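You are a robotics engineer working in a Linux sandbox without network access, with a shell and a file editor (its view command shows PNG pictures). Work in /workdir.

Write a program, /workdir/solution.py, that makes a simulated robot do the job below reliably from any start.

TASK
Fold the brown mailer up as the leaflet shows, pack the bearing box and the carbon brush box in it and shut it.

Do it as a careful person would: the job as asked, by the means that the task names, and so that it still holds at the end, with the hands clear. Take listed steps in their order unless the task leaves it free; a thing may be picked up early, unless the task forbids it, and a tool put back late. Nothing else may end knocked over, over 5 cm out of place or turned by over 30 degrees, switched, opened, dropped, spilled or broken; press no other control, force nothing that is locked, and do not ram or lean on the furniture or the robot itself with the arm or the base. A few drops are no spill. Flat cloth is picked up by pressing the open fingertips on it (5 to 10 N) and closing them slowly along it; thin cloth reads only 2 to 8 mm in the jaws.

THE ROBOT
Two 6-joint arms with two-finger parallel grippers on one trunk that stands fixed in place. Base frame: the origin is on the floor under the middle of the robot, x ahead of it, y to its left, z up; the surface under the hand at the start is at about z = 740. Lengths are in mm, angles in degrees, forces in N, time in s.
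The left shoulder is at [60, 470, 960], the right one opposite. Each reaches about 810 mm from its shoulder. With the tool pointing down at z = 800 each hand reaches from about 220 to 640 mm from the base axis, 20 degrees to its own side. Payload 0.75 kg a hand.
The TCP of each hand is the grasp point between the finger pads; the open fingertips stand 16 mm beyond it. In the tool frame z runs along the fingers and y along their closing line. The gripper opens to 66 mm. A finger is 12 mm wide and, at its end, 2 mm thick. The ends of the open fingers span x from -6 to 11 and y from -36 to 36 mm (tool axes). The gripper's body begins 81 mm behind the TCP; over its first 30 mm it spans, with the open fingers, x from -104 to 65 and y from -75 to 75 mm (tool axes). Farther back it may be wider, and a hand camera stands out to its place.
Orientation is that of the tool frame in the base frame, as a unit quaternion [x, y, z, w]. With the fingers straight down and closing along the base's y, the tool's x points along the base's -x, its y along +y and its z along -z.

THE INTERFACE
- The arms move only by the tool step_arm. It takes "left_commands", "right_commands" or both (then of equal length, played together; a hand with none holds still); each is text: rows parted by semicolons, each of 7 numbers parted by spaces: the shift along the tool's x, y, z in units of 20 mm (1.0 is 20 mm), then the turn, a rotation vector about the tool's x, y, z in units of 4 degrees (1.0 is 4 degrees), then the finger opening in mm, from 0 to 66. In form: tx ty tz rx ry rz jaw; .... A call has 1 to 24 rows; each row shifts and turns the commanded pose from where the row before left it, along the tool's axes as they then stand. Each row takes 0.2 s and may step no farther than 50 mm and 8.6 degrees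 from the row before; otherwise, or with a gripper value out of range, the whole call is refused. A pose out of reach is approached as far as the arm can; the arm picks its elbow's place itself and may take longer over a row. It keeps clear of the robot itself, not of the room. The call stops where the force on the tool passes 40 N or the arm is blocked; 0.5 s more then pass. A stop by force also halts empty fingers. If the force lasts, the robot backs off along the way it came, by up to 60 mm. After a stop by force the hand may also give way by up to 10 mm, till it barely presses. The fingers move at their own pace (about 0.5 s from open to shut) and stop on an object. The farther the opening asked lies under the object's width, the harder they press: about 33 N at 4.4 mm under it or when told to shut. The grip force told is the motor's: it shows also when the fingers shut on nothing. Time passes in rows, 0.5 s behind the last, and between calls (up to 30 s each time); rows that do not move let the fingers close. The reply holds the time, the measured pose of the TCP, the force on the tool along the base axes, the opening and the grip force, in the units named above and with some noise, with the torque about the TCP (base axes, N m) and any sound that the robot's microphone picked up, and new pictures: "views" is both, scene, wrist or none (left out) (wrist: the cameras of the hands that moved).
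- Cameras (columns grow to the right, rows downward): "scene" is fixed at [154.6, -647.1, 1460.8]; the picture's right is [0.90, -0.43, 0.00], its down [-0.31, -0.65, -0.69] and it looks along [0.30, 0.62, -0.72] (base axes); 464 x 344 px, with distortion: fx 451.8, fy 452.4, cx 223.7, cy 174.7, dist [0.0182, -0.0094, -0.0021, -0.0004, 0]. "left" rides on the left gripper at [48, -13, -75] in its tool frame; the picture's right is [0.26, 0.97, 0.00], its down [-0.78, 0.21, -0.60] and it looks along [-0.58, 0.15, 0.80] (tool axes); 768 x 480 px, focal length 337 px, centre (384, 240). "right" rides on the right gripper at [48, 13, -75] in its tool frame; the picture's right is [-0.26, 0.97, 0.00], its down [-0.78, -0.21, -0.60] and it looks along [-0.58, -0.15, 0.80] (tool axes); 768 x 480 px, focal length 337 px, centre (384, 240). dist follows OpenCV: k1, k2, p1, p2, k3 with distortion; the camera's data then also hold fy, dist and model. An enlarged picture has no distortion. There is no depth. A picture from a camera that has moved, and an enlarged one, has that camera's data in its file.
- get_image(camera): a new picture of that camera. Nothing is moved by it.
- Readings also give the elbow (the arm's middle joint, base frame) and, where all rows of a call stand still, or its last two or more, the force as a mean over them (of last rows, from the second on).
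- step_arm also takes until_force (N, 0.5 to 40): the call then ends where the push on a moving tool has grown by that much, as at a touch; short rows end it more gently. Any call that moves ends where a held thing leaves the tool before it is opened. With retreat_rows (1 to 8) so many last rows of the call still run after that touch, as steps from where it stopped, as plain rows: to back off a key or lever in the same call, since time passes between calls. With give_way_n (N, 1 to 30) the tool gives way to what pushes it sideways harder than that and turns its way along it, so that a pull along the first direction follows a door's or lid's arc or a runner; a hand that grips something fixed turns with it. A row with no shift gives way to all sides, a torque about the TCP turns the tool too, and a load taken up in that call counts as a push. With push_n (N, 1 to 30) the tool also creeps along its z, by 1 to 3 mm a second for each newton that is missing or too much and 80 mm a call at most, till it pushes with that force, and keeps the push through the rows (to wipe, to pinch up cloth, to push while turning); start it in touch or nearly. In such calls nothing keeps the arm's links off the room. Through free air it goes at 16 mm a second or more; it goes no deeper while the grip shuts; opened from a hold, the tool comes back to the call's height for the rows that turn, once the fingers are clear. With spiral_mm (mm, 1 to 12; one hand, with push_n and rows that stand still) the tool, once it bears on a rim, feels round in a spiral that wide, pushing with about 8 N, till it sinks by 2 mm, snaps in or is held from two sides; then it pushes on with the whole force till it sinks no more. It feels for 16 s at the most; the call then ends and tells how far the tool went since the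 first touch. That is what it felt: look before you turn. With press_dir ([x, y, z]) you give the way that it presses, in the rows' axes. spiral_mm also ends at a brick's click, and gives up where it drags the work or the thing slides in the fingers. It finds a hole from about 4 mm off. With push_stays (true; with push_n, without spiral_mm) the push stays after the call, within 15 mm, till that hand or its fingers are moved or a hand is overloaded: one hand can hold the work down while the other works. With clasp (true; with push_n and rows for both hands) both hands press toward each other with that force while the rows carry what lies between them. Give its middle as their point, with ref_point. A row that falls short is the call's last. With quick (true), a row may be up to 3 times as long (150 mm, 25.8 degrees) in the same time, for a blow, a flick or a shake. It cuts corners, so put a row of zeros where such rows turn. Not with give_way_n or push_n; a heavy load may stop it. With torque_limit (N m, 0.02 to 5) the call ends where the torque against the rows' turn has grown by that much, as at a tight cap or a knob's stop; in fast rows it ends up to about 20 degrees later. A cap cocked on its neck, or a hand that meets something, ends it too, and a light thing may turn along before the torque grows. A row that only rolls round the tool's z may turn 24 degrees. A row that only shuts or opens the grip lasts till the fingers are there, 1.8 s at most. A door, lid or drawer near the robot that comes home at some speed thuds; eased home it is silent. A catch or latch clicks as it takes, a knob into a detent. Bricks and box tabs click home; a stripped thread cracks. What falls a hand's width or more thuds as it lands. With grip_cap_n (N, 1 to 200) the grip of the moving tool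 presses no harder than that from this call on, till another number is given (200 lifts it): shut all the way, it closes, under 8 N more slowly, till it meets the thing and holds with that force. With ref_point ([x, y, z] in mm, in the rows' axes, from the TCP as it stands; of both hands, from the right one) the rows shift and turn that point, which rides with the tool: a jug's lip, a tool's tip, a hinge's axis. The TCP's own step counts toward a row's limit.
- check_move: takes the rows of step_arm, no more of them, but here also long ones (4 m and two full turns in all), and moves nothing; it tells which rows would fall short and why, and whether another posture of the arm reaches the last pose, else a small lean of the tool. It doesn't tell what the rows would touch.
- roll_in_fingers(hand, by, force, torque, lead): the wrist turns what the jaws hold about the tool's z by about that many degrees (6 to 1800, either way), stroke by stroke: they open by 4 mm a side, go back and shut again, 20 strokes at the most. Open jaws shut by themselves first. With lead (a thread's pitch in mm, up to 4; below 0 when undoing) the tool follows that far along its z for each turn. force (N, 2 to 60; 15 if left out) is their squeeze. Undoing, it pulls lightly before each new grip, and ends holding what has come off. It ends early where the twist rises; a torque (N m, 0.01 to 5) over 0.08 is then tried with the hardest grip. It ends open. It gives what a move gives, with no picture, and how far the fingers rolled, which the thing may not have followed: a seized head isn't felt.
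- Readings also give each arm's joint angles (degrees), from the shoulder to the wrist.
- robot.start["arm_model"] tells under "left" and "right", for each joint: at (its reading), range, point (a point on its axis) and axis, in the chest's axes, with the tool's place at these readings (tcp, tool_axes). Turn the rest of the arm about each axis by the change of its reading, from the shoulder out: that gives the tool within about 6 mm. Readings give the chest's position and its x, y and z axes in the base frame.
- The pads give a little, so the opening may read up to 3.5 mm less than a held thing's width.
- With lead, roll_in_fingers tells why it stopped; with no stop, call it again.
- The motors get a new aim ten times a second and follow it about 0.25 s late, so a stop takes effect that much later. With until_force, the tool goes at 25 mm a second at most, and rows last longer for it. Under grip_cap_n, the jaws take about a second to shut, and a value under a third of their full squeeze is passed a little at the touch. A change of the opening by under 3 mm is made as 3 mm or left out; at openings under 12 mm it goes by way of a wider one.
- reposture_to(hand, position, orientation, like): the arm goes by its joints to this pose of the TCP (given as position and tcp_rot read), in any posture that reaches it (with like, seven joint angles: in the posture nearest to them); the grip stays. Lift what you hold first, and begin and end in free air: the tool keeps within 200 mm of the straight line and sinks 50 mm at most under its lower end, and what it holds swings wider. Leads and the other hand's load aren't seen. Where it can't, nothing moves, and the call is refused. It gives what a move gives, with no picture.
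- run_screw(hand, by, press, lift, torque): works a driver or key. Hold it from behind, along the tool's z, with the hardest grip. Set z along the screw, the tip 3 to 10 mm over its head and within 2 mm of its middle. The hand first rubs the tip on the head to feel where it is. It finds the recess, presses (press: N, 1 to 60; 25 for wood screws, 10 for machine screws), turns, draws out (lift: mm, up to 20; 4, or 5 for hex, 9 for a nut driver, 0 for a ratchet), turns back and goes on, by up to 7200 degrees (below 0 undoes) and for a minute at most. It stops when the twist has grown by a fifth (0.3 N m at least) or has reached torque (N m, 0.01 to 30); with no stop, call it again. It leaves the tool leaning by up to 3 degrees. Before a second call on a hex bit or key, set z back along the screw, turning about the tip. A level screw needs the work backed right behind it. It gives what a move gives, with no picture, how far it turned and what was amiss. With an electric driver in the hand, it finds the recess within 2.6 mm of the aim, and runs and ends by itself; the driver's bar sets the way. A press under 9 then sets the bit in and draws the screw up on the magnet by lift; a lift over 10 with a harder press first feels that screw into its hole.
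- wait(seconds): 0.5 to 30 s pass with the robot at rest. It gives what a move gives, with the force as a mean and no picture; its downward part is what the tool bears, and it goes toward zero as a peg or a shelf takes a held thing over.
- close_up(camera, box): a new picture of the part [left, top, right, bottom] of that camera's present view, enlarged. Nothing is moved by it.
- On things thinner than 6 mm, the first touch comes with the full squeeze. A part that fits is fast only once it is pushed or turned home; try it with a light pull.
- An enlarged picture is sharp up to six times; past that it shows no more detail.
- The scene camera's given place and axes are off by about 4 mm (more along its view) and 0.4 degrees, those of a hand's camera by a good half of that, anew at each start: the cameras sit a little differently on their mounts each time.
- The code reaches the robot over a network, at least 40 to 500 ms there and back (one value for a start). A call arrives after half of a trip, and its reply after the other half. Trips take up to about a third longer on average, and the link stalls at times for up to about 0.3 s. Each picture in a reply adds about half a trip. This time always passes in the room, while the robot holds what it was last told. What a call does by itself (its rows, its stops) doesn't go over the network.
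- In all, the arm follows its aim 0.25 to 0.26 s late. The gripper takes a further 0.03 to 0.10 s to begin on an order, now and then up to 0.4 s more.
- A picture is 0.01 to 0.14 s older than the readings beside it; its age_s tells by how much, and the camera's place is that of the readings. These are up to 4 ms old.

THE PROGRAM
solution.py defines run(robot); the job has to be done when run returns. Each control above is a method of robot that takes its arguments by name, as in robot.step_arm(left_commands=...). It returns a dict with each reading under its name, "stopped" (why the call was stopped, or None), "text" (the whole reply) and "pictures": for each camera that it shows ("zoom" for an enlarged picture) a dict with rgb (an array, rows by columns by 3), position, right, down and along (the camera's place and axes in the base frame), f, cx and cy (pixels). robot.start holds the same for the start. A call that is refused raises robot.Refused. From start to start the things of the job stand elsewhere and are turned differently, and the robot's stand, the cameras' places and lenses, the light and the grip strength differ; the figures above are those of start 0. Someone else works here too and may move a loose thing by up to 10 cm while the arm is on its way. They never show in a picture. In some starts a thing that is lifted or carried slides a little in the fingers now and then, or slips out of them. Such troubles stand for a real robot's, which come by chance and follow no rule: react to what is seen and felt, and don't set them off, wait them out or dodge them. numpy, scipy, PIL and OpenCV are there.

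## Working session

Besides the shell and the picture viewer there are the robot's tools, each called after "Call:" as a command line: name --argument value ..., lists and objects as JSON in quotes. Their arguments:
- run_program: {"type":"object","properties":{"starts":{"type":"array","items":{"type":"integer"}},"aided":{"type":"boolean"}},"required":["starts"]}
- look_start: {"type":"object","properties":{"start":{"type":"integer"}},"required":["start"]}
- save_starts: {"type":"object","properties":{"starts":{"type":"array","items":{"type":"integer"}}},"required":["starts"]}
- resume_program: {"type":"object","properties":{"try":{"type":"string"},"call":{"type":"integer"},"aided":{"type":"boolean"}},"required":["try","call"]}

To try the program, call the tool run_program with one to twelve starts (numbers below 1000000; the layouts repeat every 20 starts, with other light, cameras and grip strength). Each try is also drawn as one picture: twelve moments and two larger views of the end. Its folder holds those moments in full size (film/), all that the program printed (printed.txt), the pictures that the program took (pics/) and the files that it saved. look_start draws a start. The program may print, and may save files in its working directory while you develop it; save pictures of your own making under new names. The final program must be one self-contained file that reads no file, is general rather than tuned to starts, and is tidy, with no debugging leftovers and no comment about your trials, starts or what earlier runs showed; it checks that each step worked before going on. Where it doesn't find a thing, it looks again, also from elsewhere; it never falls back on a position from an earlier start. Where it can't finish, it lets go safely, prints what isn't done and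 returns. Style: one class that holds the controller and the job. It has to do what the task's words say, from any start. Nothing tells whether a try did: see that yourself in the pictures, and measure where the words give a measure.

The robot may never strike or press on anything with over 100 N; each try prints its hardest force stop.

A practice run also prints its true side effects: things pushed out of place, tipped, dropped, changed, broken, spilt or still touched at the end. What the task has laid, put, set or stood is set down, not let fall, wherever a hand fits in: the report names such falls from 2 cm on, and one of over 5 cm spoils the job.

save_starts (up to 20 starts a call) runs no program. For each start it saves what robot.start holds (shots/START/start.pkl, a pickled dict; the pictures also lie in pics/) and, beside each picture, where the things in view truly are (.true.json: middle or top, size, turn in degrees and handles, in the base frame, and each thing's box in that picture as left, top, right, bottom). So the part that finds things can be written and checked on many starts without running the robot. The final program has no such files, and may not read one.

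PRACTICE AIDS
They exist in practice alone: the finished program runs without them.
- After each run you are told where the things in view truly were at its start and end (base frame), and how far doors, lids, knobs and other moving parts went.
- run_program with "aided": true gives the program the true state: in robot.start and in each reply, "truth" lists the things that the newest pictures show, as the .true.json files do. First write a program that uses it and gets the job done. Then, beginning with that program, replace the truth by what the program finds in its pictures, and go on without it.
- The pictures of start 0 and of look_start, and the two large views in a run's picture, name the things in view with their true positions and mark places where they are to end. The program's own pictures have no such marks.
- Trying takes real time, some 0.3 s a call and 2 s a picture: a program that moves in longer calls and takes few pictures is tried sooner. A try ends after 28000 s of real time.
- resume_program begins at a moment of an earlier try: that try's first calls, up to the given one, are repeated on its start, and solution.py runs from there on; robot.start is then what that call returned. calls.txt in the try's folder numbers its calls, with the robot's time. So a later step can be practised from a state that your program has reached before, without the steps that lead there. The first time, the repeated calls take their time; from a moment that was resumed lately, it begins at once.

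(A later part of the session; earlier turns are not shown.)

```bash
cd /workdir; cat dev/core.py
```

```text
import cv2
import numpy as np
from scipy import ndimage

HANDS = ("left", "right")
SIDE = {"left": -1, "right": 1}
JOINTS = [0, 1, 3, 4, 5, 6]
TABLE = 740.0
EX, EY, EZ = np.eye(3)
DOWN = np.diag([-1.0, 1.0, -1.0])


def vec(*values):
    return np.array(values, float)


def unit(v):
    v = np.asarray(v, float)
    return v / np.linalg.norm(v)


def turn(degrees):
    """Rotation matrix of a rotation vector given in degrees."""
    return cv2.Rodrigues(np.radians(np.asarray(degrees, float)))[0]


def turn_of(R):
    """Rotation vector, in degrees, of a rotation matrix."""
    w = vec(R[2, 1] - R[1, 2], R[0, 2] - R[2, 0], R[1, 0] - R[0, 1]) / 2
    if np.trace(R) > 2.9:
        s = np.linalg.norm(w)
        return np.degrees(w * (np.arcsin(s) / s if s > 1e-9 else 1))
    return np.degrees(cv2.Rodrigues(np.ascontiguousarray(R))[0].ravel())


def frame(R=np.eye(3), p=(0, 0, 0)):
    T = np.eye(4)
    T[:3, :3], T[:3, 3] = R, p
    return T


def nudge(x):
    """Frame of a shift x[:3] in mm and a turn x[3:6] in degrees."""
    return frame(turn(x[3:6]), x[:3])


def offset_of(T):
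    return np.r_[T[:3, 3], turn_of(T[:3, :3])]


def inverse(T):
    return frame(T[:3, :3].T, -T[:3, :3].T @ T[:3, 3])


def apply(T, points):
    return np.asarray(points, float) @ T[:3, :3].T + T[:3, 3]


def about(axis, point, degrees):
    R = turn(np.asarray(axis, float) * degrees)
    return frame(R, point - R @ point)


def square(M):
    u, _, v = np.linalg.svd(np.asarray(M, float))
    return u @ v


def from_quaternion(q):
    q = unit(q) * (1 if q[3] >= 0 else -1)
    s = np.linalg.norm(q[:3])
    return turn(q[:3] / max(s, 1e-12) * np.degrees(2 * np.arctan2(s, q[3])))


def to_quaternion(R):
    w = np.radians(turn_of(R))
    a = np.linalg.norm(w)
    return [*(w / max(a, 1e-12) * np.sin(a / 2)), np.cos(a / 2)]


def heading(azimuth, tilt):
    """Direction that leans by tilt from straight down toward azimuth."""
    a, t = np.radians([azimuth, tilt])
    return vec(np.sin(t) * np.cos(a), np.sin(t) * np.sin(a), -np.cos(t))


def aim(z, x=None, y=None):
    """Tool axes with the fingers along z, and x or y as near as can be to the one given."""
    z = unit(z)
    y = unit(np.cross(z, x)) if x is not None else np.cross(z, unit(np.cross(y, z)))
    return np.stack([np.cross(y, z), y, z], 1)


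def blend(A, B, f):
    return frame(A[:3, :3] @ turn(f * turn_of(A[:3, :3].T @ B[:3, :3])), A[:3, 3] + f * (B[:3, 3] - A[:3, 3]))


def jacobian(f, x, h=0.01):
    r = f(x)
    return r, np.stack([(f(x + h * e) - r) / h for e in np.eye(len(x))], 1)


def camera_frame(picture):
    return frame(square(np.array([picture["right"], picture["down"], picture["along"]]).T), picture["position"])


def project(picture, C, points):
    d = (np.asarray(points, float) - C[:3, 3]) @ C[:3, :3]
    z = np.maximum(d[..., 2], 1.0)
    x, y = d[..., 0] / z, d[..., 1] / z
    if picture.get("dist") is not None and len(picture["dist"]) == 5:
        k1, k2, p1, p2, k3 = picture["dist"]
        r = np.minimum(x * x + y * y, 2.0)
        s = 1 + r * (k1 + r * (k2 + r * k3))
        x, y = x * s + 2 * p1 * x * y + p2 * (r + 2 * x * x), y * s + p1 * (r + 2 * y * y) + 2 * p2 * x * y
    return np.stack([picture["cx"] + picture["f"] * x, picture["cy"] + picture.get("fy", picture["f"]) * y], -1)


def sample(image, uv):
    return ndimage.map_coordinates(image, [uv[..., 1], uv[..., 0]], order=1, mode="nearest")


# Spread of an arm's errors: joint zeros, foot, camera mount, upper arm and forearm length.
ARM_SPREAD = np.r_[1.5, 1.0, 1.0, 3, 3, 3, 4, 4, 4, 0.5, 0.5, 0.5, 3, 3, 3, 0.25, 0.25, 0.25, 1.5, 1.5]
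# How far each joint sags (degrees) and how far its friction holds it back: unloaded, and for each N m of weight.
SAG = np.array([[0, 0.135, 0, 0, 0, -0.1], [0, 0.136, 0.074, 0.54, 0.26, 3.7]])
FRICTION = np.array([[0.19, 0.546, 0.46, 0.2, 0.23, 0.23], [0, 0.066, 0, 0, 0.08, 0]])
# Stiffness of the joints, N m a degree.
STIFFNESS = np.radians([130.0, 265.0, 250.0, 60.0, 115.0, 30.0])
TIP = vec(5, 0, 16)
NO_FORCE = np.zeros(3)


class Failed(Exception):
    pass


class Core:
    def __init__(self, robot):
        self.robot = robot
        self.reply = dict(robot.start)
        self.model = {}
        for hand in HANDS:
            m = robot.start["arm_model"][hand]
            chest = vec(0, 0, round(robot.start["chest position"][2]))
            self.model[hand] = dict(
                zero=np.array(m["at"])[JOINTS], range=np.array(m["range"])[JOINTS],
                points=np.array(m["point"])[JOINTS] + chest, axes=np.array([unit(m["axis"][j]) for j in JOINTS]),
                tool=frame(square(np.array(m["tool_axes"]).T), m["tcp"] + chest))
        self.mount = {h: inverse(self.reading(h)) @ camera_frame(robot.start["pictures"][h]) for h in HANDS}
        for h in HANDS:
            s = SIDE[h]
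            self.mount[h] = frame(aim([-0.5777, -0.1548 * s, 0.8014], x=[-0.2588 * s, 0.9659, 0]), [47.6, 12.8 * s, -74.5])
        self.errors = {h: np.zeros(20) for h in HANDS}
        self.bias = {h: np.zeros(6) for h in HANDS}
        self.command = {h: self.reading(h) for h in HANDS}
        self.goal = {h: self.joints(h) for h in HANDS}
        self.way = {h: np.zeros(6) for h in HANDS}
        self.sprung = dict(self.goal)
        self.force = {h: NO_FORCE for h in HANDS}
        self.jaw = {h: 66.0 for h in HANDS}

    # ---------------------------------------------------------------- arms

    def reading(self, hand):
        return frame(from_quaternion(self.reply[hand + "_tcp_rot"]), self.reply[hand + "_position"])

    def chain(self, hand, q, errors=None):
        """Tool frame and Jacobian (mm and degrees a degree): as the motors reckon, or with the arm's errors."""
        m = self.model[hand]
        T = np.eye(4)
        if errors is not None:
            q = q + errors[:6]
            middle = frame(p=(350, 0, 800))
            T = middle @ nudge(errors[6:12]) @ inverse(middle)
        axes, points = np.zeros((6, 3)), np.zeros((6, 3))
        for j in range(6):
            if errors is not None and j in (2, 4):
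                link = unit(m["points"][j] - m["points"][j // 2])
                T = T @ frame(p=link * errors[17 + j // 2])
            axes[j], points[j] = T[:3, :3] @ m["axes"][j], apply(T, m["points"][j])
            T = T @ about(m["axes"][j], m["points"][j], q[j] - m["zero"][j])
        T = T @ m["tool"]
        return T, np.vstack([np.radians(np.cross(axes, T[:3, 3] - points)).T, axes.T])

    def loads(self, hand, q, force):
        """Torques on the joints (N m): of the arm's weight, and those that push the fingertips with that force."""
        m = self.model[hand]
        T, axes, points = np.eye(4), np.zeros((6, 3)), np.zeros((6, 3))
        for j in range(6):
            axes[j], points[j] = T[:3, :3] @ m["axes"][j], apply(T, m["points"][j])
            T = T @ about(m["axes"][j], m["points"][j], q[j] - m["zero"][j])
        T = T @ m["tool"]

        def torque(at, load):
            return (axes * np.cross(at - points, load)).sum(1) / 1000

        masses = (1.0, 1, points[1:3].mean(0)), (0.94, 2, points[2:5:2].mean(0)), (1.125, 5, apply(T, [-10, 0, -110]))
        weight = sum((np.arange(6) <= last) * torque(at, -9.81 * kg * EZ) for kg, last, at in masses)
        return weight, torque(apply(T, TIP), force)

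    def order(self, hand, q, force):
        """The command that brings the joints to q against their weight, their friction and a push."""
        weight, push = self.loads(hand, q, force)
        sprung = q + push / STIFFNESS
        self.way[hand] = np.clip(self.way[hand] + (sprung - self.sprung[hand]) / 0.06, -1, 1)
        self.goal[hand], self.sprung[hand], self.force[hand] = q, sprung, force
        friction = self.way[hand] * (FRICTION[0] + FRICTION[1] * np.abs(weight - push))
        return self.chain(hand, sprung + friction - SAG[0] - SAG[1] * weight - self.bias[hand])[0]

    def solve(self, hand, T, q, errors=None):
        """Joint readings near q that bring the tool to T, or None."""
        q, weight = q.copy(), vec(1, 1, 1, 3, 3, 3)
        for _ in range(50):
            now, J = self.chain(hand, q, errors)
            miss = weight * np.r_[T[:3, 3] - now[:3, 3], turn_of(T[:3, :3] @ now[:3, :3].T)]
            if np.abs(miss).max() < 0.02:
                low, high = self.model[hand]["range"].T
                return q if np.all((q > low + 3) & (q < high - 3)) else None
            J = J * weight[:, None]
            step = np.linalg.solve(J.T @ J + 1e-3 * np.eye(6), J.T @ miss)
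            q += step * min(1, 15 / np.abs(step).max())
        return None

    def joints(self, hand):
        """The joint readings, sharpened by the finer reading of the tool's place."""
        q = np.array(self.reply[hand + "_joint angles"])[JOINTS]
        T, J = self.chain(hand, q)
        J = J[:3]
        return q + J.T @ np.linalg.solve(J @ J.T + 6 * np.eye(3), np.array(self.reply[hand + "_position"]) - T[:3, 3])

    def tool(self, hand):
        """Where the tool truly is."""
        return self.chain(hand, self.joints(hand), self.errors[hand])[0]

    def aimed(self, hand):
        """Where the tool was last meant to go."""
        return self.chain(hand, self.goal[hand], self.errors[hand])[0]

    def eye(self, hand, q=None, errors=None):
        errors = self.errors[hand] if errors is None else errors
        q = self.joints(hand) if q is None else q
        return self.chain(hand, q, errors)[0] @ nudge(errors[12:18]) @ self.mount[hand]

    def call(self, name, **arguments):
        reply = getattr(self.robot, name)(**arguments)
        self.reply.update(reply)
        return reply

    def swing(self, hand, q):
        """Goes by the joints to q; this also tells exactly what the arm is commanded to."""
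        T = self.order(hand, q.copy(), NO_FORCE)
        self.call("reposture_to", hand=hand, position=[float(v) for v in T[:3, 3]],
                  orientation=[float(v) for v in to_quaternion(T[:3, :3])], like=[float(v) for v in np.insert(q, 2, 0)])
        self.command[hand] = T

    def track(self, hand, waypoints, step):
        """Rows of joint readings, jaw and force along straight lines through the (frame, jaw, force) waypoints."""
        q, here, before, rows = self.goal[hand], self.aimed(hand), self.force[hand], []
        for T, jaw, force in waypoints:
            gap = offset_of(inverse(here) @ T)
            n = int(np.ceil(max(np.linalg.norm(gap[:3]) / step, np.linalg.norm(gap[3:]) / min(5.0, step * 0.6),
                                np.linalg.norm(force - before) / 6, 1e-3)))
            for k in range(1, n + 1):
                after = self.solve(hand, blend(here, T, k / n), q, self.errors[hand])
                if after is None or np.abs(after - q).max() > 60:
                    raise Failed(f"the {hand} hand can't reach {np.round(T[:3, 3])}")
                parts = int(np.ceil(np.abs(after - q).max() / 12 + 1e-6))
                push = before + (force - before) * k / n
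                rows += [(q + (after - q) * (i + 1) / parts, jaw, push) for i in range(parts)]
                q = after
            here, before = T, force
        return rows

    def play(self, tracks, views="none", **options):
        """Runs joint tracks, each joint commanded ahead by what its friction holds back."""
        length = max(len(rows) for rows in tracks.values())
        texts = {hand: [] for hand in tracks}
        for k in range(length):
            steps = {}
            for hand, rows in tracks.items():
                q, self.jaw[hand], force = rows[min(k, len(rows) - 1)]
                steps[hand] = self.order(hand, q, force)
            gaps = [offset_of(inverse(self.command[h]) @ T) for h, T in steps.items()]
            parts = int(np.ceil(max(max(np.linalg.norm(g[:3]) / 48, np.linalg.norm(g[3:]) / 8.2, 0.1) for g in gaps)))
            for hand, T in steps.items():
                for i in range(parts):
                    after = blend(self.command[hand], T, 1 / (parts - i))
                    gap = offset_of(inverse(self.command[hand]) @ after)
                    texts[hand].append(" ".join(f"{v:.5f}" for v in [*gap[:3] / 20, *gap[3:] / 4, self.jaw[hand]]))
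                    self.command[hand] = after
        length = len(texts[hand])
        for k in range(0, length, 24):
            rows = {h + "_commands": ";".join(t[k:k + 24]) for h, t in texts.items()}
            reply = self.call("step_arm", views=views if k + 24 >= length else "none", **rows, **options)
            if "out of reach" in reply["text"]:
                print("SHORT", [l for l in reply["text"].split("\n") if "out of reach" in l][0][:200])
            if reply["stopped"]:
                for hand in tracks:
                    self.command[hand], self.force[hand] = self.reading(hand), NO_FORCE
                    self.goal[hand] = self.sprung[hand] = self.joints(hand)
                raise Failed("the move was stopped: " + str(reply["stopped"]))
        return reply

    def move(self, step=25, views="none", hold=0, cap=None, **paths):
        """Moves the named hands through their waypoints."""
        tracks = {hand: self.track(hand, path, step) for hand, path in paths.items()}
        options = {} if cap is None else dict(grip_cap_n=cap)
        return self.play({hand: rows + rows[-1:] * hold for hand, rows in tracks.items()}, views, **options)

    def settle(self, hand, within=0.8, tries=3):
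        """In free air: learns the joints' bias and corrects until the tool is where it was meant to be."""
        want = self.goal[hand].copy()
        for _ in range(tries):
            q = self.joints(hand)
            tips = [apply(self.chain(hand, v)[0], TIP) for v in (q, want)]
            if np.linalg.norm(tips[0] - tips[1]) < within:
                return
            self.bias[hand] = np.clip(self.bias[hand] + 0.3 * np.clip(q - want, -0.3, 0.3), -0.25, 0.25)
            self.sprung[hand] = q
            self.play({hand: [(want, self.jaw[hand], NO_FORCE)]})
```

```bash
cd /workdir; cat dev/job.py dev/dbg.py dev/exp.py solution.py
```

```text
from calib import *

OTHER = dict(left="right", right="left")


def cos_sin(degrees):
    return np.cos(np.radians(degrees)), np.sin(np.radians(degrees))


def lean(azimuth, tilt):
    """Way of the fingers when the wrist lies toward azimuth from their tips, tilt from straight above."""
    return heading(azimuth + 180, tilt)


class Job(Calib):
    def at(self, hand, tip, z, x, jaw=0.0, finger=None, push=0.0, order=None):
        """Waypoint with a fingertip at tip: all in the mailer's frame as for the right hand, mirrored for the left.

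        finger is the side on which the meant finger lies, order what the jaws are told if that is not jaw."""
        mirror = vec(SIDE[hand], 1, 1)
        R = aim(mirror * z, x=mirror * x)
        point = TIP + (0 if finger is None else EY * np.sign(R[:, 1] @ (mirror * finger)) * jaw / 2)
        self.__dict__.setdefault('_tip', {})[hand] = point
        return self.box @ frame(R, mirror * tip - R @ point), jaw if order is None else order, -push * EZ

    def posture(self, hand, waypoints):
        """Joint readings at the first waypoint from which the arm can pass through them all."""
        found = []
        for roll, spin in ((0, 0), (0, 130), (0, -130), (80, 0), (-80, 0), (80, 130), (-80, 130), (80, -130), (-80, -130)):
            q = first = self.solve(hand, waypoints[0][0], vec(45, 15, 90, roll, 65, spin), self.errors[hand])
            if q is None or any(np.abs(q - known).max() < 1 for _, known in found):
                continue
            cost = abs(q[3]) + 3 * (q[4] < 0) * 60 + 0.1 * abs(q[5])
            for T, _, _ in waypoints[1:]:
                q = self.solve(hand, T, q, self.errors[hand])
                if q is None:
                    break
            found.append((cost if q is not None else np.inf, first))
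            if found[-1][0] < 100:
                break
        if not found or min(cost for cost, _ in found) == np.inf:
            raise Failed(f"the {hand} hand can't reach its work")
        return min(found, key=lambda f: f[0])[1]

    def travel(self, hand, waypoints):
        self.swing(hand, self.posture(hand, waypoints))

    def bear(self, hand, waypoint, weight, **options):
        """Goes to the waypoint pressing down, and corrects the push by what the last move felt."""
        T, jaw, _ = waypoint
        push = -self.force[hand][2]
        push = np.clip(push + 0.6 * (weight - self.reply[hand + "_force"][2]), weight - 7, weight + 11) if push else 0.8 * weight
        self.move(step=2.5, **{hand: [(T, jaw, -push * EZ)]}, **options)

    def crease(self, hand, edge, out, length, span, peak, camera, tilt=0.0, N=20, cap=11, drop=3.0):
        """Starts a flat panel: one fingertip presses inside its crease, the other pinches its edge, and the hand rolls."""
        axis, tip = np.cross(out, EZ), edge - span * out + (3 + 5 * abs(cos_sin(tilt)[1])) * EZ

        def pose(angle, jaw=None, up=0.0):
            c, s = cos_sin(angle)
            along, rise = span - length + length * c, length * s - drop
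            R = turn(axis * np.degrees(np.arctan2(rise, along))) @ turn(out * tilt)
            width = np.hypot(along, rise)
            return self.at(hand, tip + up * EZ, R @ -EZ, R @ camera, jaw or width, -out, order=jaw or width - 8)

        wide = min(66, span + 5)
        self.travel(hand, [pose(0, wide, 110), pose(0, wide), pose(peak)])
        self.move(cap=5, **{hand: [pose(0, wide, 40), pose(0, wide, 8)]})
        self.move(step=2, **{hand: [pose(0, wide, 3), pose(0, wide)]})
        for attempt in range(4):
            self.bear(hand, pose(0, wide), 16)
            self.bear(hand, pose(0), 18, hold=5, cap=6)
            log = [self.reply[hand + '_grip_width']]
            for angle in np.arange(peak, 0, -4)[::-1]:
                self.bear(hand, pose(angle), N, cap=min(cap, 4 + 1.5 * angle))
                log.append(f"{angle}:{self.reply[hand + '_grip_width']:.0f}/{self.reply[hand + '_finger_force']:.0f}/{self.reply[hand + '_force'][2]:.0f}")
                if self.reply[hand + "_finger_force"] < 2 and angle > 4:
                    break
            held = self.reply[hand + "_finger_force"] > 2
            self.call('get_image', camera=hand); print(*log[:3], '..', *log[-3:], self.angles_text())
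            self.bear(hand, pose(angle, 66), 14, hold=1)
            if held:
                break
        self.move(step=5, cap=200, **{hand: [pose(angle, 66, 5)]})
        self.move(step=15, **{hand: [pose(angle, 66, 30), pose(angle / 2, 66, 110)]})

    def hold(self, hand, x, y, azimuth=-35, tilt=42, weight=20):
        """Holds the mailer down with the shut fingertips."""
        z, side = lean(azimuth, tilt), heading(azimuth, 90)
        low = 3 + 5 * cos_sin(tilt)[1]
        above = [self.at(hand, vec(x, y, low) - z * d + EZ * up, z, side) for d, up in ((60, 50), (0, 12), (0, 0))]
        self.travel(hand, above)
        self.move(cap=200, **{hand: above[:2]})
        self.move(step=4, **{hand: above[2:]})
        for _ in range(3):
            self.bear(hand, above[2], weight)
            if abs(self.reply[hand + "_force"][2] - weight) < 3:
                break
        self.__dict__.setdefault('holding', {})[hand] = above[::-1]

    def let_go(self, hand):
        back = self.holding.pop(hand)
        self.move(step=5, **{hand: back[:2]})
        self.move(**{hand: back[2:]})


def between(keys, parts):
    """Rows of numbers that pass evenly through the keys."""
    keys = np.array(keys, float)
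    return [a + (b - a) * (i + 1) / parts for a, b in zip(keys, keys[1:]) for i in range(parts)]
import sys, pickle, os, glob, time
sys.path[:0]=['/workdir/dev','/workdir/tools']
import numpy as np
np.set_printoptions(suppress=True,precision=1,linewidth=200)
from core import *
SHORT={'front wall':'F','back wall':'B','lid':'L','tuck flap':'T'}
for s in('left','right'):
    for n,k in(('front ear','fe'),('back ear','be'),('outer wall','o'),('wall top','t'),('inner wall','i'),('lid wing','w')): SHORT[s+' '+n]=s[0]+k
def fmt(v,n=1): return '('+','.join(f'{x:.{n}f}' for x in v)+')'
class Debug:
    """logs every call with the controller's state, so that a resumed try can load it"""
    def call(self,name,**a):
        r=super().call(name,**a)
        self.ncall=getattr(self,'ncall',0)+1
        for t in r.get('truth') or []: self.truth[t['name']]=dict(t,call=self.ncall)
        self.fresh=[t['name'] for t in r.get('truth') or []] if r.get('pictures') else getattr(self,'fresh',[])
        with open('log.pkl','ab') as f: pickle.dump(dict(n=self.ncall,name=name,args=a,reply={k:v for k,v in r.items() if k!='pictures'},goal={h:self.goal[h].copy() for h in HANDS},command={h:self.command[h].copy() for h in HANDS},way={h:self.way[h].copy() for h in HANDS}),f)
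        for k,p in (r.get('pictures') or {}).items():
            os.makedirs('my',exist_ok=True)
            cv2.imwrite(f'my/{self.ncall:04d}_{k}.png',np.ascontiguousarray(np.asarray(p['rgb'])[:,:,::-1]))
            pickle.dump(({x:y for x,y in p.items() if x!='rgb'},self.state()),open(f'my/{self.ncall:04d}_{k}.pkl','wb'))
        return r
    def state(self): 
        d={k:v for k,v in self.__dict__.items() if k!='robot'}; d['reply']={k:v for k,v in self.reply.items() if k!='pictures'}; return d
    def mark(self,name):
        pickle.dump(self.state(),open(f'state_{name}.pkl','wb')); print(f'MARK {name} call {self.ncall}')
    @classmethod
    def begin(cls,robot,state=None):
        if state:
            s=cls.__new__(cls); s.__dict__.update(pickle.load(open(state,'rb'))); s.robot=robot; s.reply.update(robot.start); s.__dict__.pop('lag',0); s.__dict__.setdefault('sprung',dict(s.goal)); s.__dict__.setdefault('force',{h:NO_FORCE for h in HANDS}); s.__dict__.setdefault('bias',{h:np.zeros(6) for h in HANDS})
        else:
            s=cls(robot); s.truth={t['name']:dict(t,call=0) for t in robot.start.get('truth',[])}; s.ncall=0
        return s
    def true_box(self):
        t=self.truth['brown mailer']; return frame(turn([0,0,t['yaw']]),[t['centre'][0],t['centre'][1],740])
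    def angles_text(self):
        t=self.truth['brown mailer']
        return ' '.join(f"{SHORT[n[13:]]}{self.truth[n]['now']:.0f}" for n in sorted(self.fresh) if n[13:] in SHORT and abs(self.truth[n]['now'])>.6)+f" box{[int(v) for v in t['centre']]}{t['yaw']:.0f}"+(f" tilt{t['tilt']}" if t.get('tilt') else '')
    def peek(self,tag='',hands=(),zoom=True,wide=230,centre=(0,30,30)):
        c=self.robot.start['pictures']['scene'] if 'scene' in (self.robot.start.get('pictures') or {}) else None
        if c is not None: self.scam={k:v for k,v in c.items() if k!='rgb'}
        c=self.scam; C=camera_frame(c); P=apply(self.true_box(),centre); u=project(c,C,P); hw=wide*c['f']/np.linalg.norm(P-C[:3,3])
        b=[max(0,u[0]-hw),max(0,u[1]-hw*.75),min(464,u[0]+hw),min(344,u[1]+hw*.75)]
        self.call('close_up',camera='scene',box=[int(v) for v in b])
        self.say(tag,hands)
    def say(self,tag,hands):
        s=''
        for h in hands:
            B=inverse(self.box); s+=f" {h[0]}:{fmt(apply(B@self.tool(h),self.tip(h)))} F{fmt(B[:3,:3]@self.reply[h+'_force'],0)}"
        print(self.ncall,tag,self.angles_text(),s)
    def near(self,h,tag='',wide=70,hands=None):
        c=dict(f=337,cx=384,cy=240); u=project(c,self.mount[h],self.tip(h)*[1,wide<100,1])
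        self.call('close_up',camera=h,box=[int(v) for v in (max(0,u[0]-wide),max(0,u[1]-wide*.625),min(768,u[0]+wide),min(480,u[1]+wide*.625))]); self.say(tag,hands or [h])
    def tip(self,h): return self.__dict__.setdefault('_tip',{}).get(h,vec(5,0,16))
    def at(self,h,p,R,finger=0,jaw=0,F=None):
        t=vec(5,finger*(jaw/2+.7),16); self.__dict__.setdefault('_tip',{})[h]=t
        T=self.box@frame(R,np.array(p,float)-R@t)
        return (T,jaw,NO_FORCE if F is None else self.box[:3,:3]@np.array(F,float))
    def sync_box(self,first=False):
        if first: self.W=self.box@inverse(self.true_box())
        else: self.box=self.W@self.true_box()
from dbg import *; from job import *
L,R='left','right'
class D(Debug,Job):
    at=Job.at
    def ang(d,n):
        for k,v in SHORT.items():
            if v==n: return d.truth['brown mailer '+k]['now']
    def locate(d,h,tag=''):
        d.call('get_image',camera=h); d.sync_box(); d.say(tag,[])
import sys; sys.path.insert(0,'/workdir/dev')
from exp import *
def run(robot):
    d=D.begin(robot,'/workdir/runs/029_start17/state_half.pkl')
    def p(th,r,X,az,tilt,fy=0,fz=0,off=3.5):
        c,s=cos_sin(th); T,j,_=d.at(L,vec(X,56.5+r*c+off*s,1.5+r*s-off*c),lean(az,tilt),heading(az,90)); return T,j,d.box[:3,:3]@vec(0,-fy,-fz)
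    d.move(left=[p(40,75,55,30,76)]); d.peek(); d.sync_box()
    d.hold(R,115,-12,azimuth=-8,tilt=49,weight=28); d.peek('held',[R])
    K=[(40,75,55,30,76,0,0),(75,75,50,30,70,2,0),(100,72,40,30,60,4,1),(122,66,30,22,48,4,3),(140,52,30,10,38,4,6),(152,48,35,0,30,2,7),(163,47,35,0,30,1,7)]
    for a,b in zip(K,K[1:]):
        d.move(left=[p(*k) for k in between([a,b],4)],step=8); d.peek(str(b[0]),[L])
    d.move(left=[p(*k) for k in between([K[-1],(140,50,45,10,35,0,4),(110,55,55,25,52,0,0),(70,60,60,30,66,0,0)],4)],step=12); d.peek('rest',[L])
    d.move(left=[p(65,65,200,25,55)]); d.park(L); d.let_go(R); d.park(R); d.peek('end'); d.sync_box(); d.mark('back')
```

```bash
cd /workdir; cat dev/calib.py dev/flat.py tools/v.py tools/log.py tools/mont.py; ls runs; ls start0/pics; ls shots/17 shots/17/pics
```

```text
from core import *
import flat
PARK={'left':frame(DOWN,[300,400,980]),'right':frame(DOWN,[300,-400,980])}
# azimuth of lean (from the hand's own side, inward = 90), tilt, roll, where it looks (x,y toward own side), height
VIEWS=[(0,0,0,40,60,260),(200,25,-70,20,90,190),(100,45,-20,0,100,170),(60,30,-130,60,60,190),(270,15,-100,40,-20,200),(0,25,60,0,0,170),(130,35,70,60,0,170),(180,30,0,80,40,200)]
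class Calib(Core):
    def park(self,hand):
        q=self.solve(hand,PARK[hand],vec(15,-15,120,0,75,15),self.errors[hand]); self.swing(hand,q)
    def calibrate(self):
        for h in HANDS: self.park(h)
        self.sights=[]; P,N,_=flat.outline()
        for h in HANDS:
            s=SIDE[h]
            for az,tilt,roll,dx,dy,hgt in VIEWS:
                R=aim(heading(s*az,tilt),x=turn([0,0,-s*roll])@-EX); look=R@vec(-.45,0,.89)
                cam=self.box[:3,3]+vec(dx,-s*dy,0)-look*hgt/-look[2]
                T=frame(R,cam-R@self.mount[h][:3,3]); T[2,3]=max(T[2,3],815)
                q=self.solve(h,T,vec(50,25,100,0,60,50+roll),self.errors[h])
                if q is None or abs(q[4])<10: print('skip',h,az,tilt,roll,q); continue
                self.swing(h,q); self.call('wait',seconds=.5)
                pic=self.call('get_image',camera=h)['pictures'][h]; pic=dict(pic,rgb=np.asarray(pic['rgb'])); q=self.joints(h)
                C=inverse(self.box)@self.eye(h)
                R1,p1,info=flat.fit(pic,C[:3,:3],C[:3,3],P,N,wide=sum(v[0]==h for v in self.sights)<4)
                k=np.degrees(1/200); cov=info['cov']*np.outer(*[np.r_[k,k,k,1,1,1]]*2)*.5**2
                M=np.zeros((6,6)); M[:3,3:]=R1.T; M[3:,:3]=np.eye(3); cov=M@cov@M.T+np.diag([.25]*3+[.06]*3)**2
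                self.sights.append((h,q,frame(R1,p1),np.linalg.cholesky(np.linalg.inv(cov)).T))
                miss=offset_of(inverse(C)@frame(R1,p1))
                self.adjust(); print(h[0],q.round(0),info['n'],'%.2f'%info['rms'],miss)
            self.park(h)
    def adjust(self):
        box=self.box
        def res(x):
            e=dict(left=x[:20],right=x[20:40]); B=inverse(box@nudge(np.r_[x[40:42],0,0,0,x[42]]))
            return np.concatenate([W@offset_of(inverse(C)@B@self.eye(h,q,e[h])) for h,q,C,W in self.sights]+[x[:40]/np.tile(ARM_SPREAD,2),x[40:]/vec(30,30,5)])
        x=np.r_[self.errors['left'],self.errors['right'],0,0,0]
        for _ in range(2):
            r,J=jacobian(res,x); x-=np.linalg.lstsq(J,r,rcond=None)[0]
        self.errors=dict(left=x[:20],right=x[20:40]); self.box=box@nudge(np.r_[x[40:42],0,0,0,x[42]]); self.chi=res(x)
import numpy as np, cv2, json
from scipy.spatial.transform import Rotation as Rot
from scipy import ndimage as ndi
def load(f):
    c=json.load(open(f[:-4]+'.json')); c['rgb']=cv2.imread(f)[:,:,::-1].copy(); return c
def camRp(c):
    R=Rot.from_matrix(np.array([c['right'],c['down'],c['along']]).T).as_matrix(); return R,np.array(c['position'],float)
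def proj(c,R,p,P):
    d=(P-p)@R; z=np.maximum(d[...,2],1e-3); x=d[...,0]/z;y=d[...,1]/z
    if c.get('dist') is not None and len(c['dist']):
        k1,k2,p1,p2,k3=c['dist']; r2=np.minimum(x*x+y*y,2); s=1+k1*r2+k2*r2*r2+k3*r2**3
        x,y=x*s+2*p1*x*y+p2*(r2+2*x*x), y*s+p1*(r2+2*y*y)+2*p2*x*y
    return np.stack([c['cx']+c['f']*x,c['cy']+c.get('fy',c['f'])*y],-1)
HALF=[(0,-100.5),(5.4,-102),(9.3,-106),(10.8,-111.4),(90,-111.4),(90,-109),(116.5,-107.5),(142,-93.5),(142,-63.5),(138,-59.6),None,(148.3,-57.7),(148.3,-54),(155.1,-53.6),(207.4,-50.7),(207.4,-42),None,(207.4,-18),(207.4,18),None,(207.4,42),(207.4,50.7),(155.1,53.6),(148.3,54),(148.3,57.7),None,(138,59.6),(142,63.5),(142,93.5),(116.5,107.5),(90,109),None,(89,115.3),(96,118.5),(104,125.5),(113,137.5),(127.3,160.5),(127.3,198),(82,214.5),(82,221.1),(77.3,221.1),(77.3,247.5),(75.6,256),(70.8,263),(63.7,267.8),(55.3,269.5),(0,269.5),None,
 (84.1,17.9),(84.1,41.8),(89,41.8),(89,17.9),(84.1,17.9),None,(84.1,-41.8),(84.1,-17.9),(89,-17.9),(89,-41.8),(84.1,-41.8)]
def outline(step=4):
    P=[];N=[];S=[]
    for k,(a,b) in enumerate(zip(HALF,HALF[1:])):
        if a is None or b is None: continue
        a=np.array(a);b=np.array(b);L=np.linalg.norm(b-a);n=max(1,int(L/step));t=(b-a)/L
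        for i in range(n):
            p=a+(b-a)*(i+.5)/n
            for s in(1,-1): P.append([s*p[0],p[1],3]);N.append([s*t[1],-t[0],0]);S.append(k)
    return np.array(P),np.array(N),np.array(S)
def samp(I,uv): return ndi.map_coordinates(I,[uv[...,1],uv[...,0]],order=1,mode='nearest')
def fit(c,R,p,P,N,wide=40,dbg=None):
    im=c['rgb'].astype(np.float32); F=im[...,0]-im[...,2]; V=cv2.GaussianBlur(im.max(2),(0,0),1)
    H,W=F.shape
    dark=(V<0.38*np.percentile(V,90)).astype(np.uint8); dark=cv2.morphologyEx(dark,cv2.MORPH_OPEN,np.ones((7,7))); dark=cv2.dilate(dark,np.ones((9,9)))
    def geo(R,p):
        uv=proj(c,R,p,P); t=proj(c,R,p,P+np.cross([0,0,1],N))-uv; n=np.stack([t[:,1],-t[:,0]],1); n/=np.linalg.norm(n,axis=1)[:,None]+1e-9
        n*=np.sign(((proj(c,R,p,P+N)-uv)*n).sum(1))[:,None]
        return uv,n
    def okf(uv): 
        o=(uv[...,0]>4)&(uv[...,0]<W-5)&(uv[...,1]>4)&(uv[...,1]<H-5)
        return o&(dark[np.clip(uv[...,1].astype(int),0,H-1),np.clip(uv[...,0].astype(int),0,W-1)]==0)
    if wide:
        Fb=cv2.GaussianBlur(F,(0,0),4); gx=cv2.Sobel(Fb,-1,1,0);gy=cv2.Sobel(Fb,-1,0,1); best=(-1e9,)
        for rz in(-4,-2,0,2,4):
            for rx in np.arange(-7,7.1,1):
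                for ry in np.arange(-7,7.1,1):
                    R1=R@Rot.from_rotvec(np.radians([rx,ry,rz])).as_matrix()
                    if rx==-7 and ry==-7: uv,n=geo(R1,p)
                    uv=proj(c,R1,p,P); o=okf(uv); u=uv[o].astype(int)
                    s=-(gx[u[:,1],u[:,0]]*n[o,0]+gy[u[:,1],u[:,0]]*n[o,1]).sum()
                    if s>best[0]: best=(s,R1)
        R=best[1]
    Fs=cv2.GaussianBlur(F,(0,0),.7)
    for rg in(14,10,7,5,3,3,2):
        uv,n=geo(R,p); s=np.arange(-rg-1,rg+1.01,.5)
        pr=samp(Fs,uv[:,None]+s[None,:,None]*n[:,None]); g=pr[:,:-2]-pr[:,2:]
        k=np.clip(g.argmax(1),1,g.shape[1]-2); i=np.arange(len(k)); a,b,cc=g[i,k-1],g[i,k],g[i,k+1]
        off=s[1:-1][k]+.5*np.clip(.5*(a-cc)/np.minimum(a-2*b+cc,-1e-6),-1,1)
        m=uv+off[:,None]*n; o=okf(uv)&okf(m)&(b>6)&(((P-p)@R[:,2])>20)
        for it in range(3):
            def res(x): return ((proj(c,R@Rot.from_rotvec(x[:3]/200).as_matrix(),p+x[3:],P[o])-m[o])*n[o]).sum(1)
            r=res(np.zeros(6)); Jm=np.stack([(res(e*.01)-r)/.01 for e in np.eye(6)],1)
            w=1/(1+(r/(rg/4))**2); A=Jm.T@(Jm*w[:,None])+1e-2*np.eye(6); x=-np.linalg.solve(A,Jm.T@(w*r))
            R=R@Rot.from_rotvec(x[:3]/200).as_matrix(); p=p+x[3:]
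    if dbg is not None:
        I=c['rgb'].copy()
        for q,oo in zip(proj(c,R,p,P),o):
            if abs(q).max()<2000: cv2.circle(I,(int(round(q[0])),int(round(q[1]))),1,(0,0,255) if oo else (255,0,0),-1)
        dbg.append(I)
    return R,p,dict(n=int(o.sum()),vis=int(okf(uv).sum()),rms=float(np.sqrt((w*r*r).sum()/w.sum())),cov=np.linalg.inv(A),o=o,r=r,m=m,nn=n)
import sys,glob; sys.path.insert(0,'tools')
from mont import mont
# v.py [run index from end or name] [kind] [cols] [scale] [from] [to] [stride]
a=sys.argv[1:]+[None]*8
run=sorted(glob.glob('runs/*'),key=lambda r:int(r[5:8]))[-int(a[0] or 1)] if not (a[0] or '').startswith('runs') else a[0]
fs=sorted(f for k in (a[1] or 'zoom').split(',') for f in glob.glob(f'{run}/my/*{k}.png'))
fs=[f for f in fs if int(a[4] or 0)<=int(f.split('/')[-1][:4])<=int(a[5] or 9999)][::int(a[6] or 1)]
mont(fs,'view/m.png',int(a[2] or 4),float(a[3] or 1),[f.split('/')[-1][:-4] for f in fs]); print(run,len(fs))
import sys,glob,pickle; sys.path.insert(0,'dev')
import numpy as np
from core import *
np.set_printoptions(suppress=True,precision=1,linewidth=200)
a=sys.argv[1:]+[None]*5
run=sorted(glob.glob('runs/*'),key=lambda r:int(r[5:8]))[-int(a[0] or 1)] if not (a[0] or '').startswith('runs') else a[0]
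f=open(run+'/log.pkl','rb')
while 1:
    try: e=pickle.load(f)
    except EOFError: break
    if not int(a[2] or 0)<=e['n']<=int(a[3] or 9999) or e['name'] in('get_image','close_up'): continue
    r=e['reply']; s=f"{e['n']} {e['name'][:4]} t{r.get('time_s')}"
    for h in HANDS:
        if h[0] in (a[1] or 'lr'):
            s+=f" | rows{len(e['args'].get(h+'_commands','').split(';'))} p{np.array(r[h+'_position'])} c-p{e['command'][h][:3,3]-r[h+'_position']} F{np.array(r[h+'_force']).round()} w{r[h+'_grip_width']} f{r[h+'_finger_force']}"
    print(s,r.get('stopped') or '')
import sys
from PIL import Image, ImageDraw
def mont(files,out,cols,scale=1.0,labels=None):
    ims=[Image.open(f).convert('RGB') if isinstance(f,str) else Image.fromarray(f) for f in files]
    ims=[i.resize((int(i.width*scale),int(i.height*scale)),Image.LANCZOS) for i in ims]
    w=max(i.width for i in ims);h=max(i.height for i in ims)
    rows=(len(ims)+cols-1)//cols
    M=Image.new('RGB',(w*cols,h*rows))
    d=ImageDraw.Draw(M)
    for k,i in enumerate(ims):
        M.paste(i,(k%cols*w,k//cols*h))
        t=labels[k] if labels else (files[k][-28:] if isinstance(files[k],str) else str(k))
        d.rectangle([k%cols*w,k//cols*h,k%cols*w+6*len(t)+4,k//cols*h+12],fill=(0,0,0))
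        d.text((k%cols*w+2,k//cols*h),t,fill=(255,255,0))
    M.save(out)
if __name__=='__main__':
    mont(sys.argv[4:],sys.argv[1],int(sys.argv[2]),float(sys.argv[3]))
002_start0
003_start13
004_start15
004_start2
004_start7
005_start13
006_start15
007_start15
008_start15
009_start15
010_start17
011_start15
011_start17
011_start3
012_start17
013_start17
014_start17
015_start17
016_start17
017_start17
018_start17
019_start17
020_start17
021_start17
022_start17
023_start17
024_start17
025_start17
026_start17
027_start17
028_start17
029_start17
030_start17
031_start17
000_left.json
000_left.png
000_right.json
000_right.png
000_scene.json
000_scene.png
shots/17:
pics
start.pkl

shots/17/pics:
000_left.json
000_left.png
000_left.true.json
000_right.json
000_right.png
000_right.true.json
000_scene.json
000_scene.png
000_scene.true.json
```

```bash
cd /workdir; cat shots/17/pics/000_scene.true.json | head -c 5000; echo; ls runs/031_start17; cat runs/031_start17/printed.txt
```

```text
{"time_s": 0.0, "things": [{"name": "brown mailer", "centre": [345.0, 23.0, 741.0], "size": [186.0, 113.0, 3.0], "yaw": -87.0, "tilt": 0, "foot_top_z": [740.0, 743.0], "box": [148, 170, 225, 239]}, {"name": "bearing box", "centre": [443.0, 352.0, 749.0], "size": [52.0, 52.0, 18.0], "yaw": 171.0, "tilt": 0, "foot_top_z": [740.0, 758.0], "box": [181, 107, 185, 117]}, {"name": "brown mailer inside", "top": [349.0, 24.0, 743.0], "size": [142.0, 86.0], "yaw": -87.0}, {"name": "carbon brush box", "centre": [431.0, -275.0, 748.0], "size": [85.0, 42.0, 17.0], "yaw": 22.0, "tilt": 0, "foot_top_z": [740.0, 757.0], "box": [248, 281, 303, 330]}, {"name": "brown mailer right outer wall", "centre": [352.0, -97.0, 741.0], "moves": "turns", "axis": [-1.0, -0.06, 0.0], "pivot": [351.0, -70.0, 741.0], "now": -0.0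, "shut_open": [90.0, 0.0], "box": [170, 224, 235, 260]}, {"name": "brown mailer right wall top", "centre": [354.0, -128.0, 741.0], "moves": "turns", "axis": [-1.0, -0.06, 0.0], "pivot": [354.0, -125.0, 741.0], "now": 0.0, "shut_open": [90.0, 0.0], "box": [179, 244, 234, 261]}, {"name": "brown mailer right inner wall", "centre": [356.0, -159.0, 741.0], "handles": [[357.0, -178.0, 741.0]], "moves": "turns", "axis": [-1.0, -0.06, 0.0], "pivot": [354.0, -131.0, 741.0], "now": 0.0, "shut_open": [90.0, 0.0], "box": [180, 246, 244, 284]}, {"name": "brown mailer right front ear", "centre": [269.0, -96.0, 741.0], "handles": [[274.0, -115.0, 741.0]], "moves": "turns", "axis": [-1.0, -0.06, 0.0], "pivot": [266.0, -71.0, 741.0], "now": -0.0, "shut_open": [90.0, 0.0], "box": [142, 238, 174, 263]}, {"name": "brown mailer right back ear", "centre": [434.0, -86.0, 741.0], "handles": [[432.0, -106.0, 741.0]], "moves": "turns", "axis": [-1.0, -0.06, 0.0], "pivot": [435.0, -62.0, 741.0], "now": 0.0, "shut_open": [90.0, 0.0], "box": [225, 217, 252, 241]}, {"name": "brown mailer front wall", "centre": [262.0, 19.0, 741.0], "moves": "turns", "axis": [-0.06, 1.0, 0.0], "pivot": [289.0, 20.0, 741.0], "now": 0.0, "shut_open": [90.0, 0.0], "box": [124, 181, 169, 245]}, {"name": "brown mailer back wall", "centre": [429.0, 28.0, 741.0], "moves": "turns", "axis": [0.06, -1.0, 0.0], "pivot": [402.0, 27.0, 741.0], "now": -0.0, "shut_open": [90.0, 0.0], "box": [197, 165, 249, 223]}, {"name": "brown mailer left inner wall", "centre": [335.0, 205.0, 741.0], "handles": [[334.0, 224.0, 741.0]], "moves": "turns", "axis": [1.0, 0.06, 0.0], "pivot": [336.0, 178.0, 741.0], "now": 0.0, "shut_open": [90.0, 0.0], "box": [140, 144, 187, 165]}, {"name": "brown mailer right lid wing", "centre": [518.0, -69.0, 741.0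], "handles": [[531.0, -86.0, 741.0]], "moves": "turns", "axis": [-1.0, -0.06, 0.0], "pivot": [515.0, -49.0, 741.0], "now": 0.0, "shut_open": [90.0, 0.0], "box": [249, 202, 295, 223]}, {"name": "brown mailer left wall top", "centre": [337.0, 175.0, 741.0], "moves": "turns", "axis": [1.0, 0.06, 0.0], "pivot": [337.0, 171.0, 741.0], "now": 0.0, "shut_open": [90.0, 0.0], "box": [143, 155, 188, 166]}, {"name": "brown mailer left back ear", "centre": [421.0, 143.0, 741.0], "handles": [[416.0, 162.0, 741.0]], "moves": "turns", "axis": [1.0, 0.06, 0.0], "pivot": [425.0, 118.0, 741.0], "now": 0.0, "shut_open": [90.0, 0.0], "box": [192, 155, 218, 170]}, {"name": "brown mailer left outer wall", "centre": [338.0, 144.0, 741.0], "moves": "turns", "axis": [1.0, 0.06, 0.0], "pivot": [340.0, 116.0, 741.0], "now": -0.0, "shut_open": [90.0, 0.0], "box": [142, 156, 196, 181]}]}
calls.txt
film
film.png
log.pkl
my
pics
printed.txt
solution.py
state_back.pkl
188  B50 lw5 L1 box[333, 20, 741]-83 
193 held B50 lw5 L1 ri12 box[332, 20, 742]-83  r:(115.6,-14.0,6.3) F(-2,3,27)
195 75 B77 lw5 L2 rfe2 ri12 ro2 box[332, 20, 745]-83 tilt2  l:(-49.3,77.1,71.7) F(2,6,-3)
197 100 B102 lw5 L2 rfe1 ri12 ro1 box[332, 20, 743]-82 tilt1  l:(-40.1,42.6,70.5) F(1,5,-2)
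199 122 B126 lw5 L2 rfe1 ri12 box[332, 20, 741]-82  l:(-30.3,18.8,56.1) F(2,4,0)
201 140 B139 lbe-4 lw5 L2 rbe-5 rfe1 ri12 box[332, 20, 741]-82  l:(-29.5,14.9,41.3) F(-3,3,9)
203 152 B143 lbe-12 lw5 L2 rbe-12 rfe1 ri12 box[332, 20, 741]-82  l:(-29.1,13.3,37.9) F(-3,-1,14)
205 163 B147 lbe-21 lw5 L2 rbe-21 rfe1 ri12 rt1 box[332, 20, 741]-82  l:(-29.3,11.3,35.0) F(-10,-6,25)
207 rest B82 lbe-9 lw5 L1 rbe-9 rfe1 ri12 rt1 box[332, 20, 742]-82  l:(-59.7,80.5,56.4) F(-2,-3,2)
213 end lbe-9 li14 lw5 ri12 rt1 box[332, 20, 742]-82 
MARK back call 213
```

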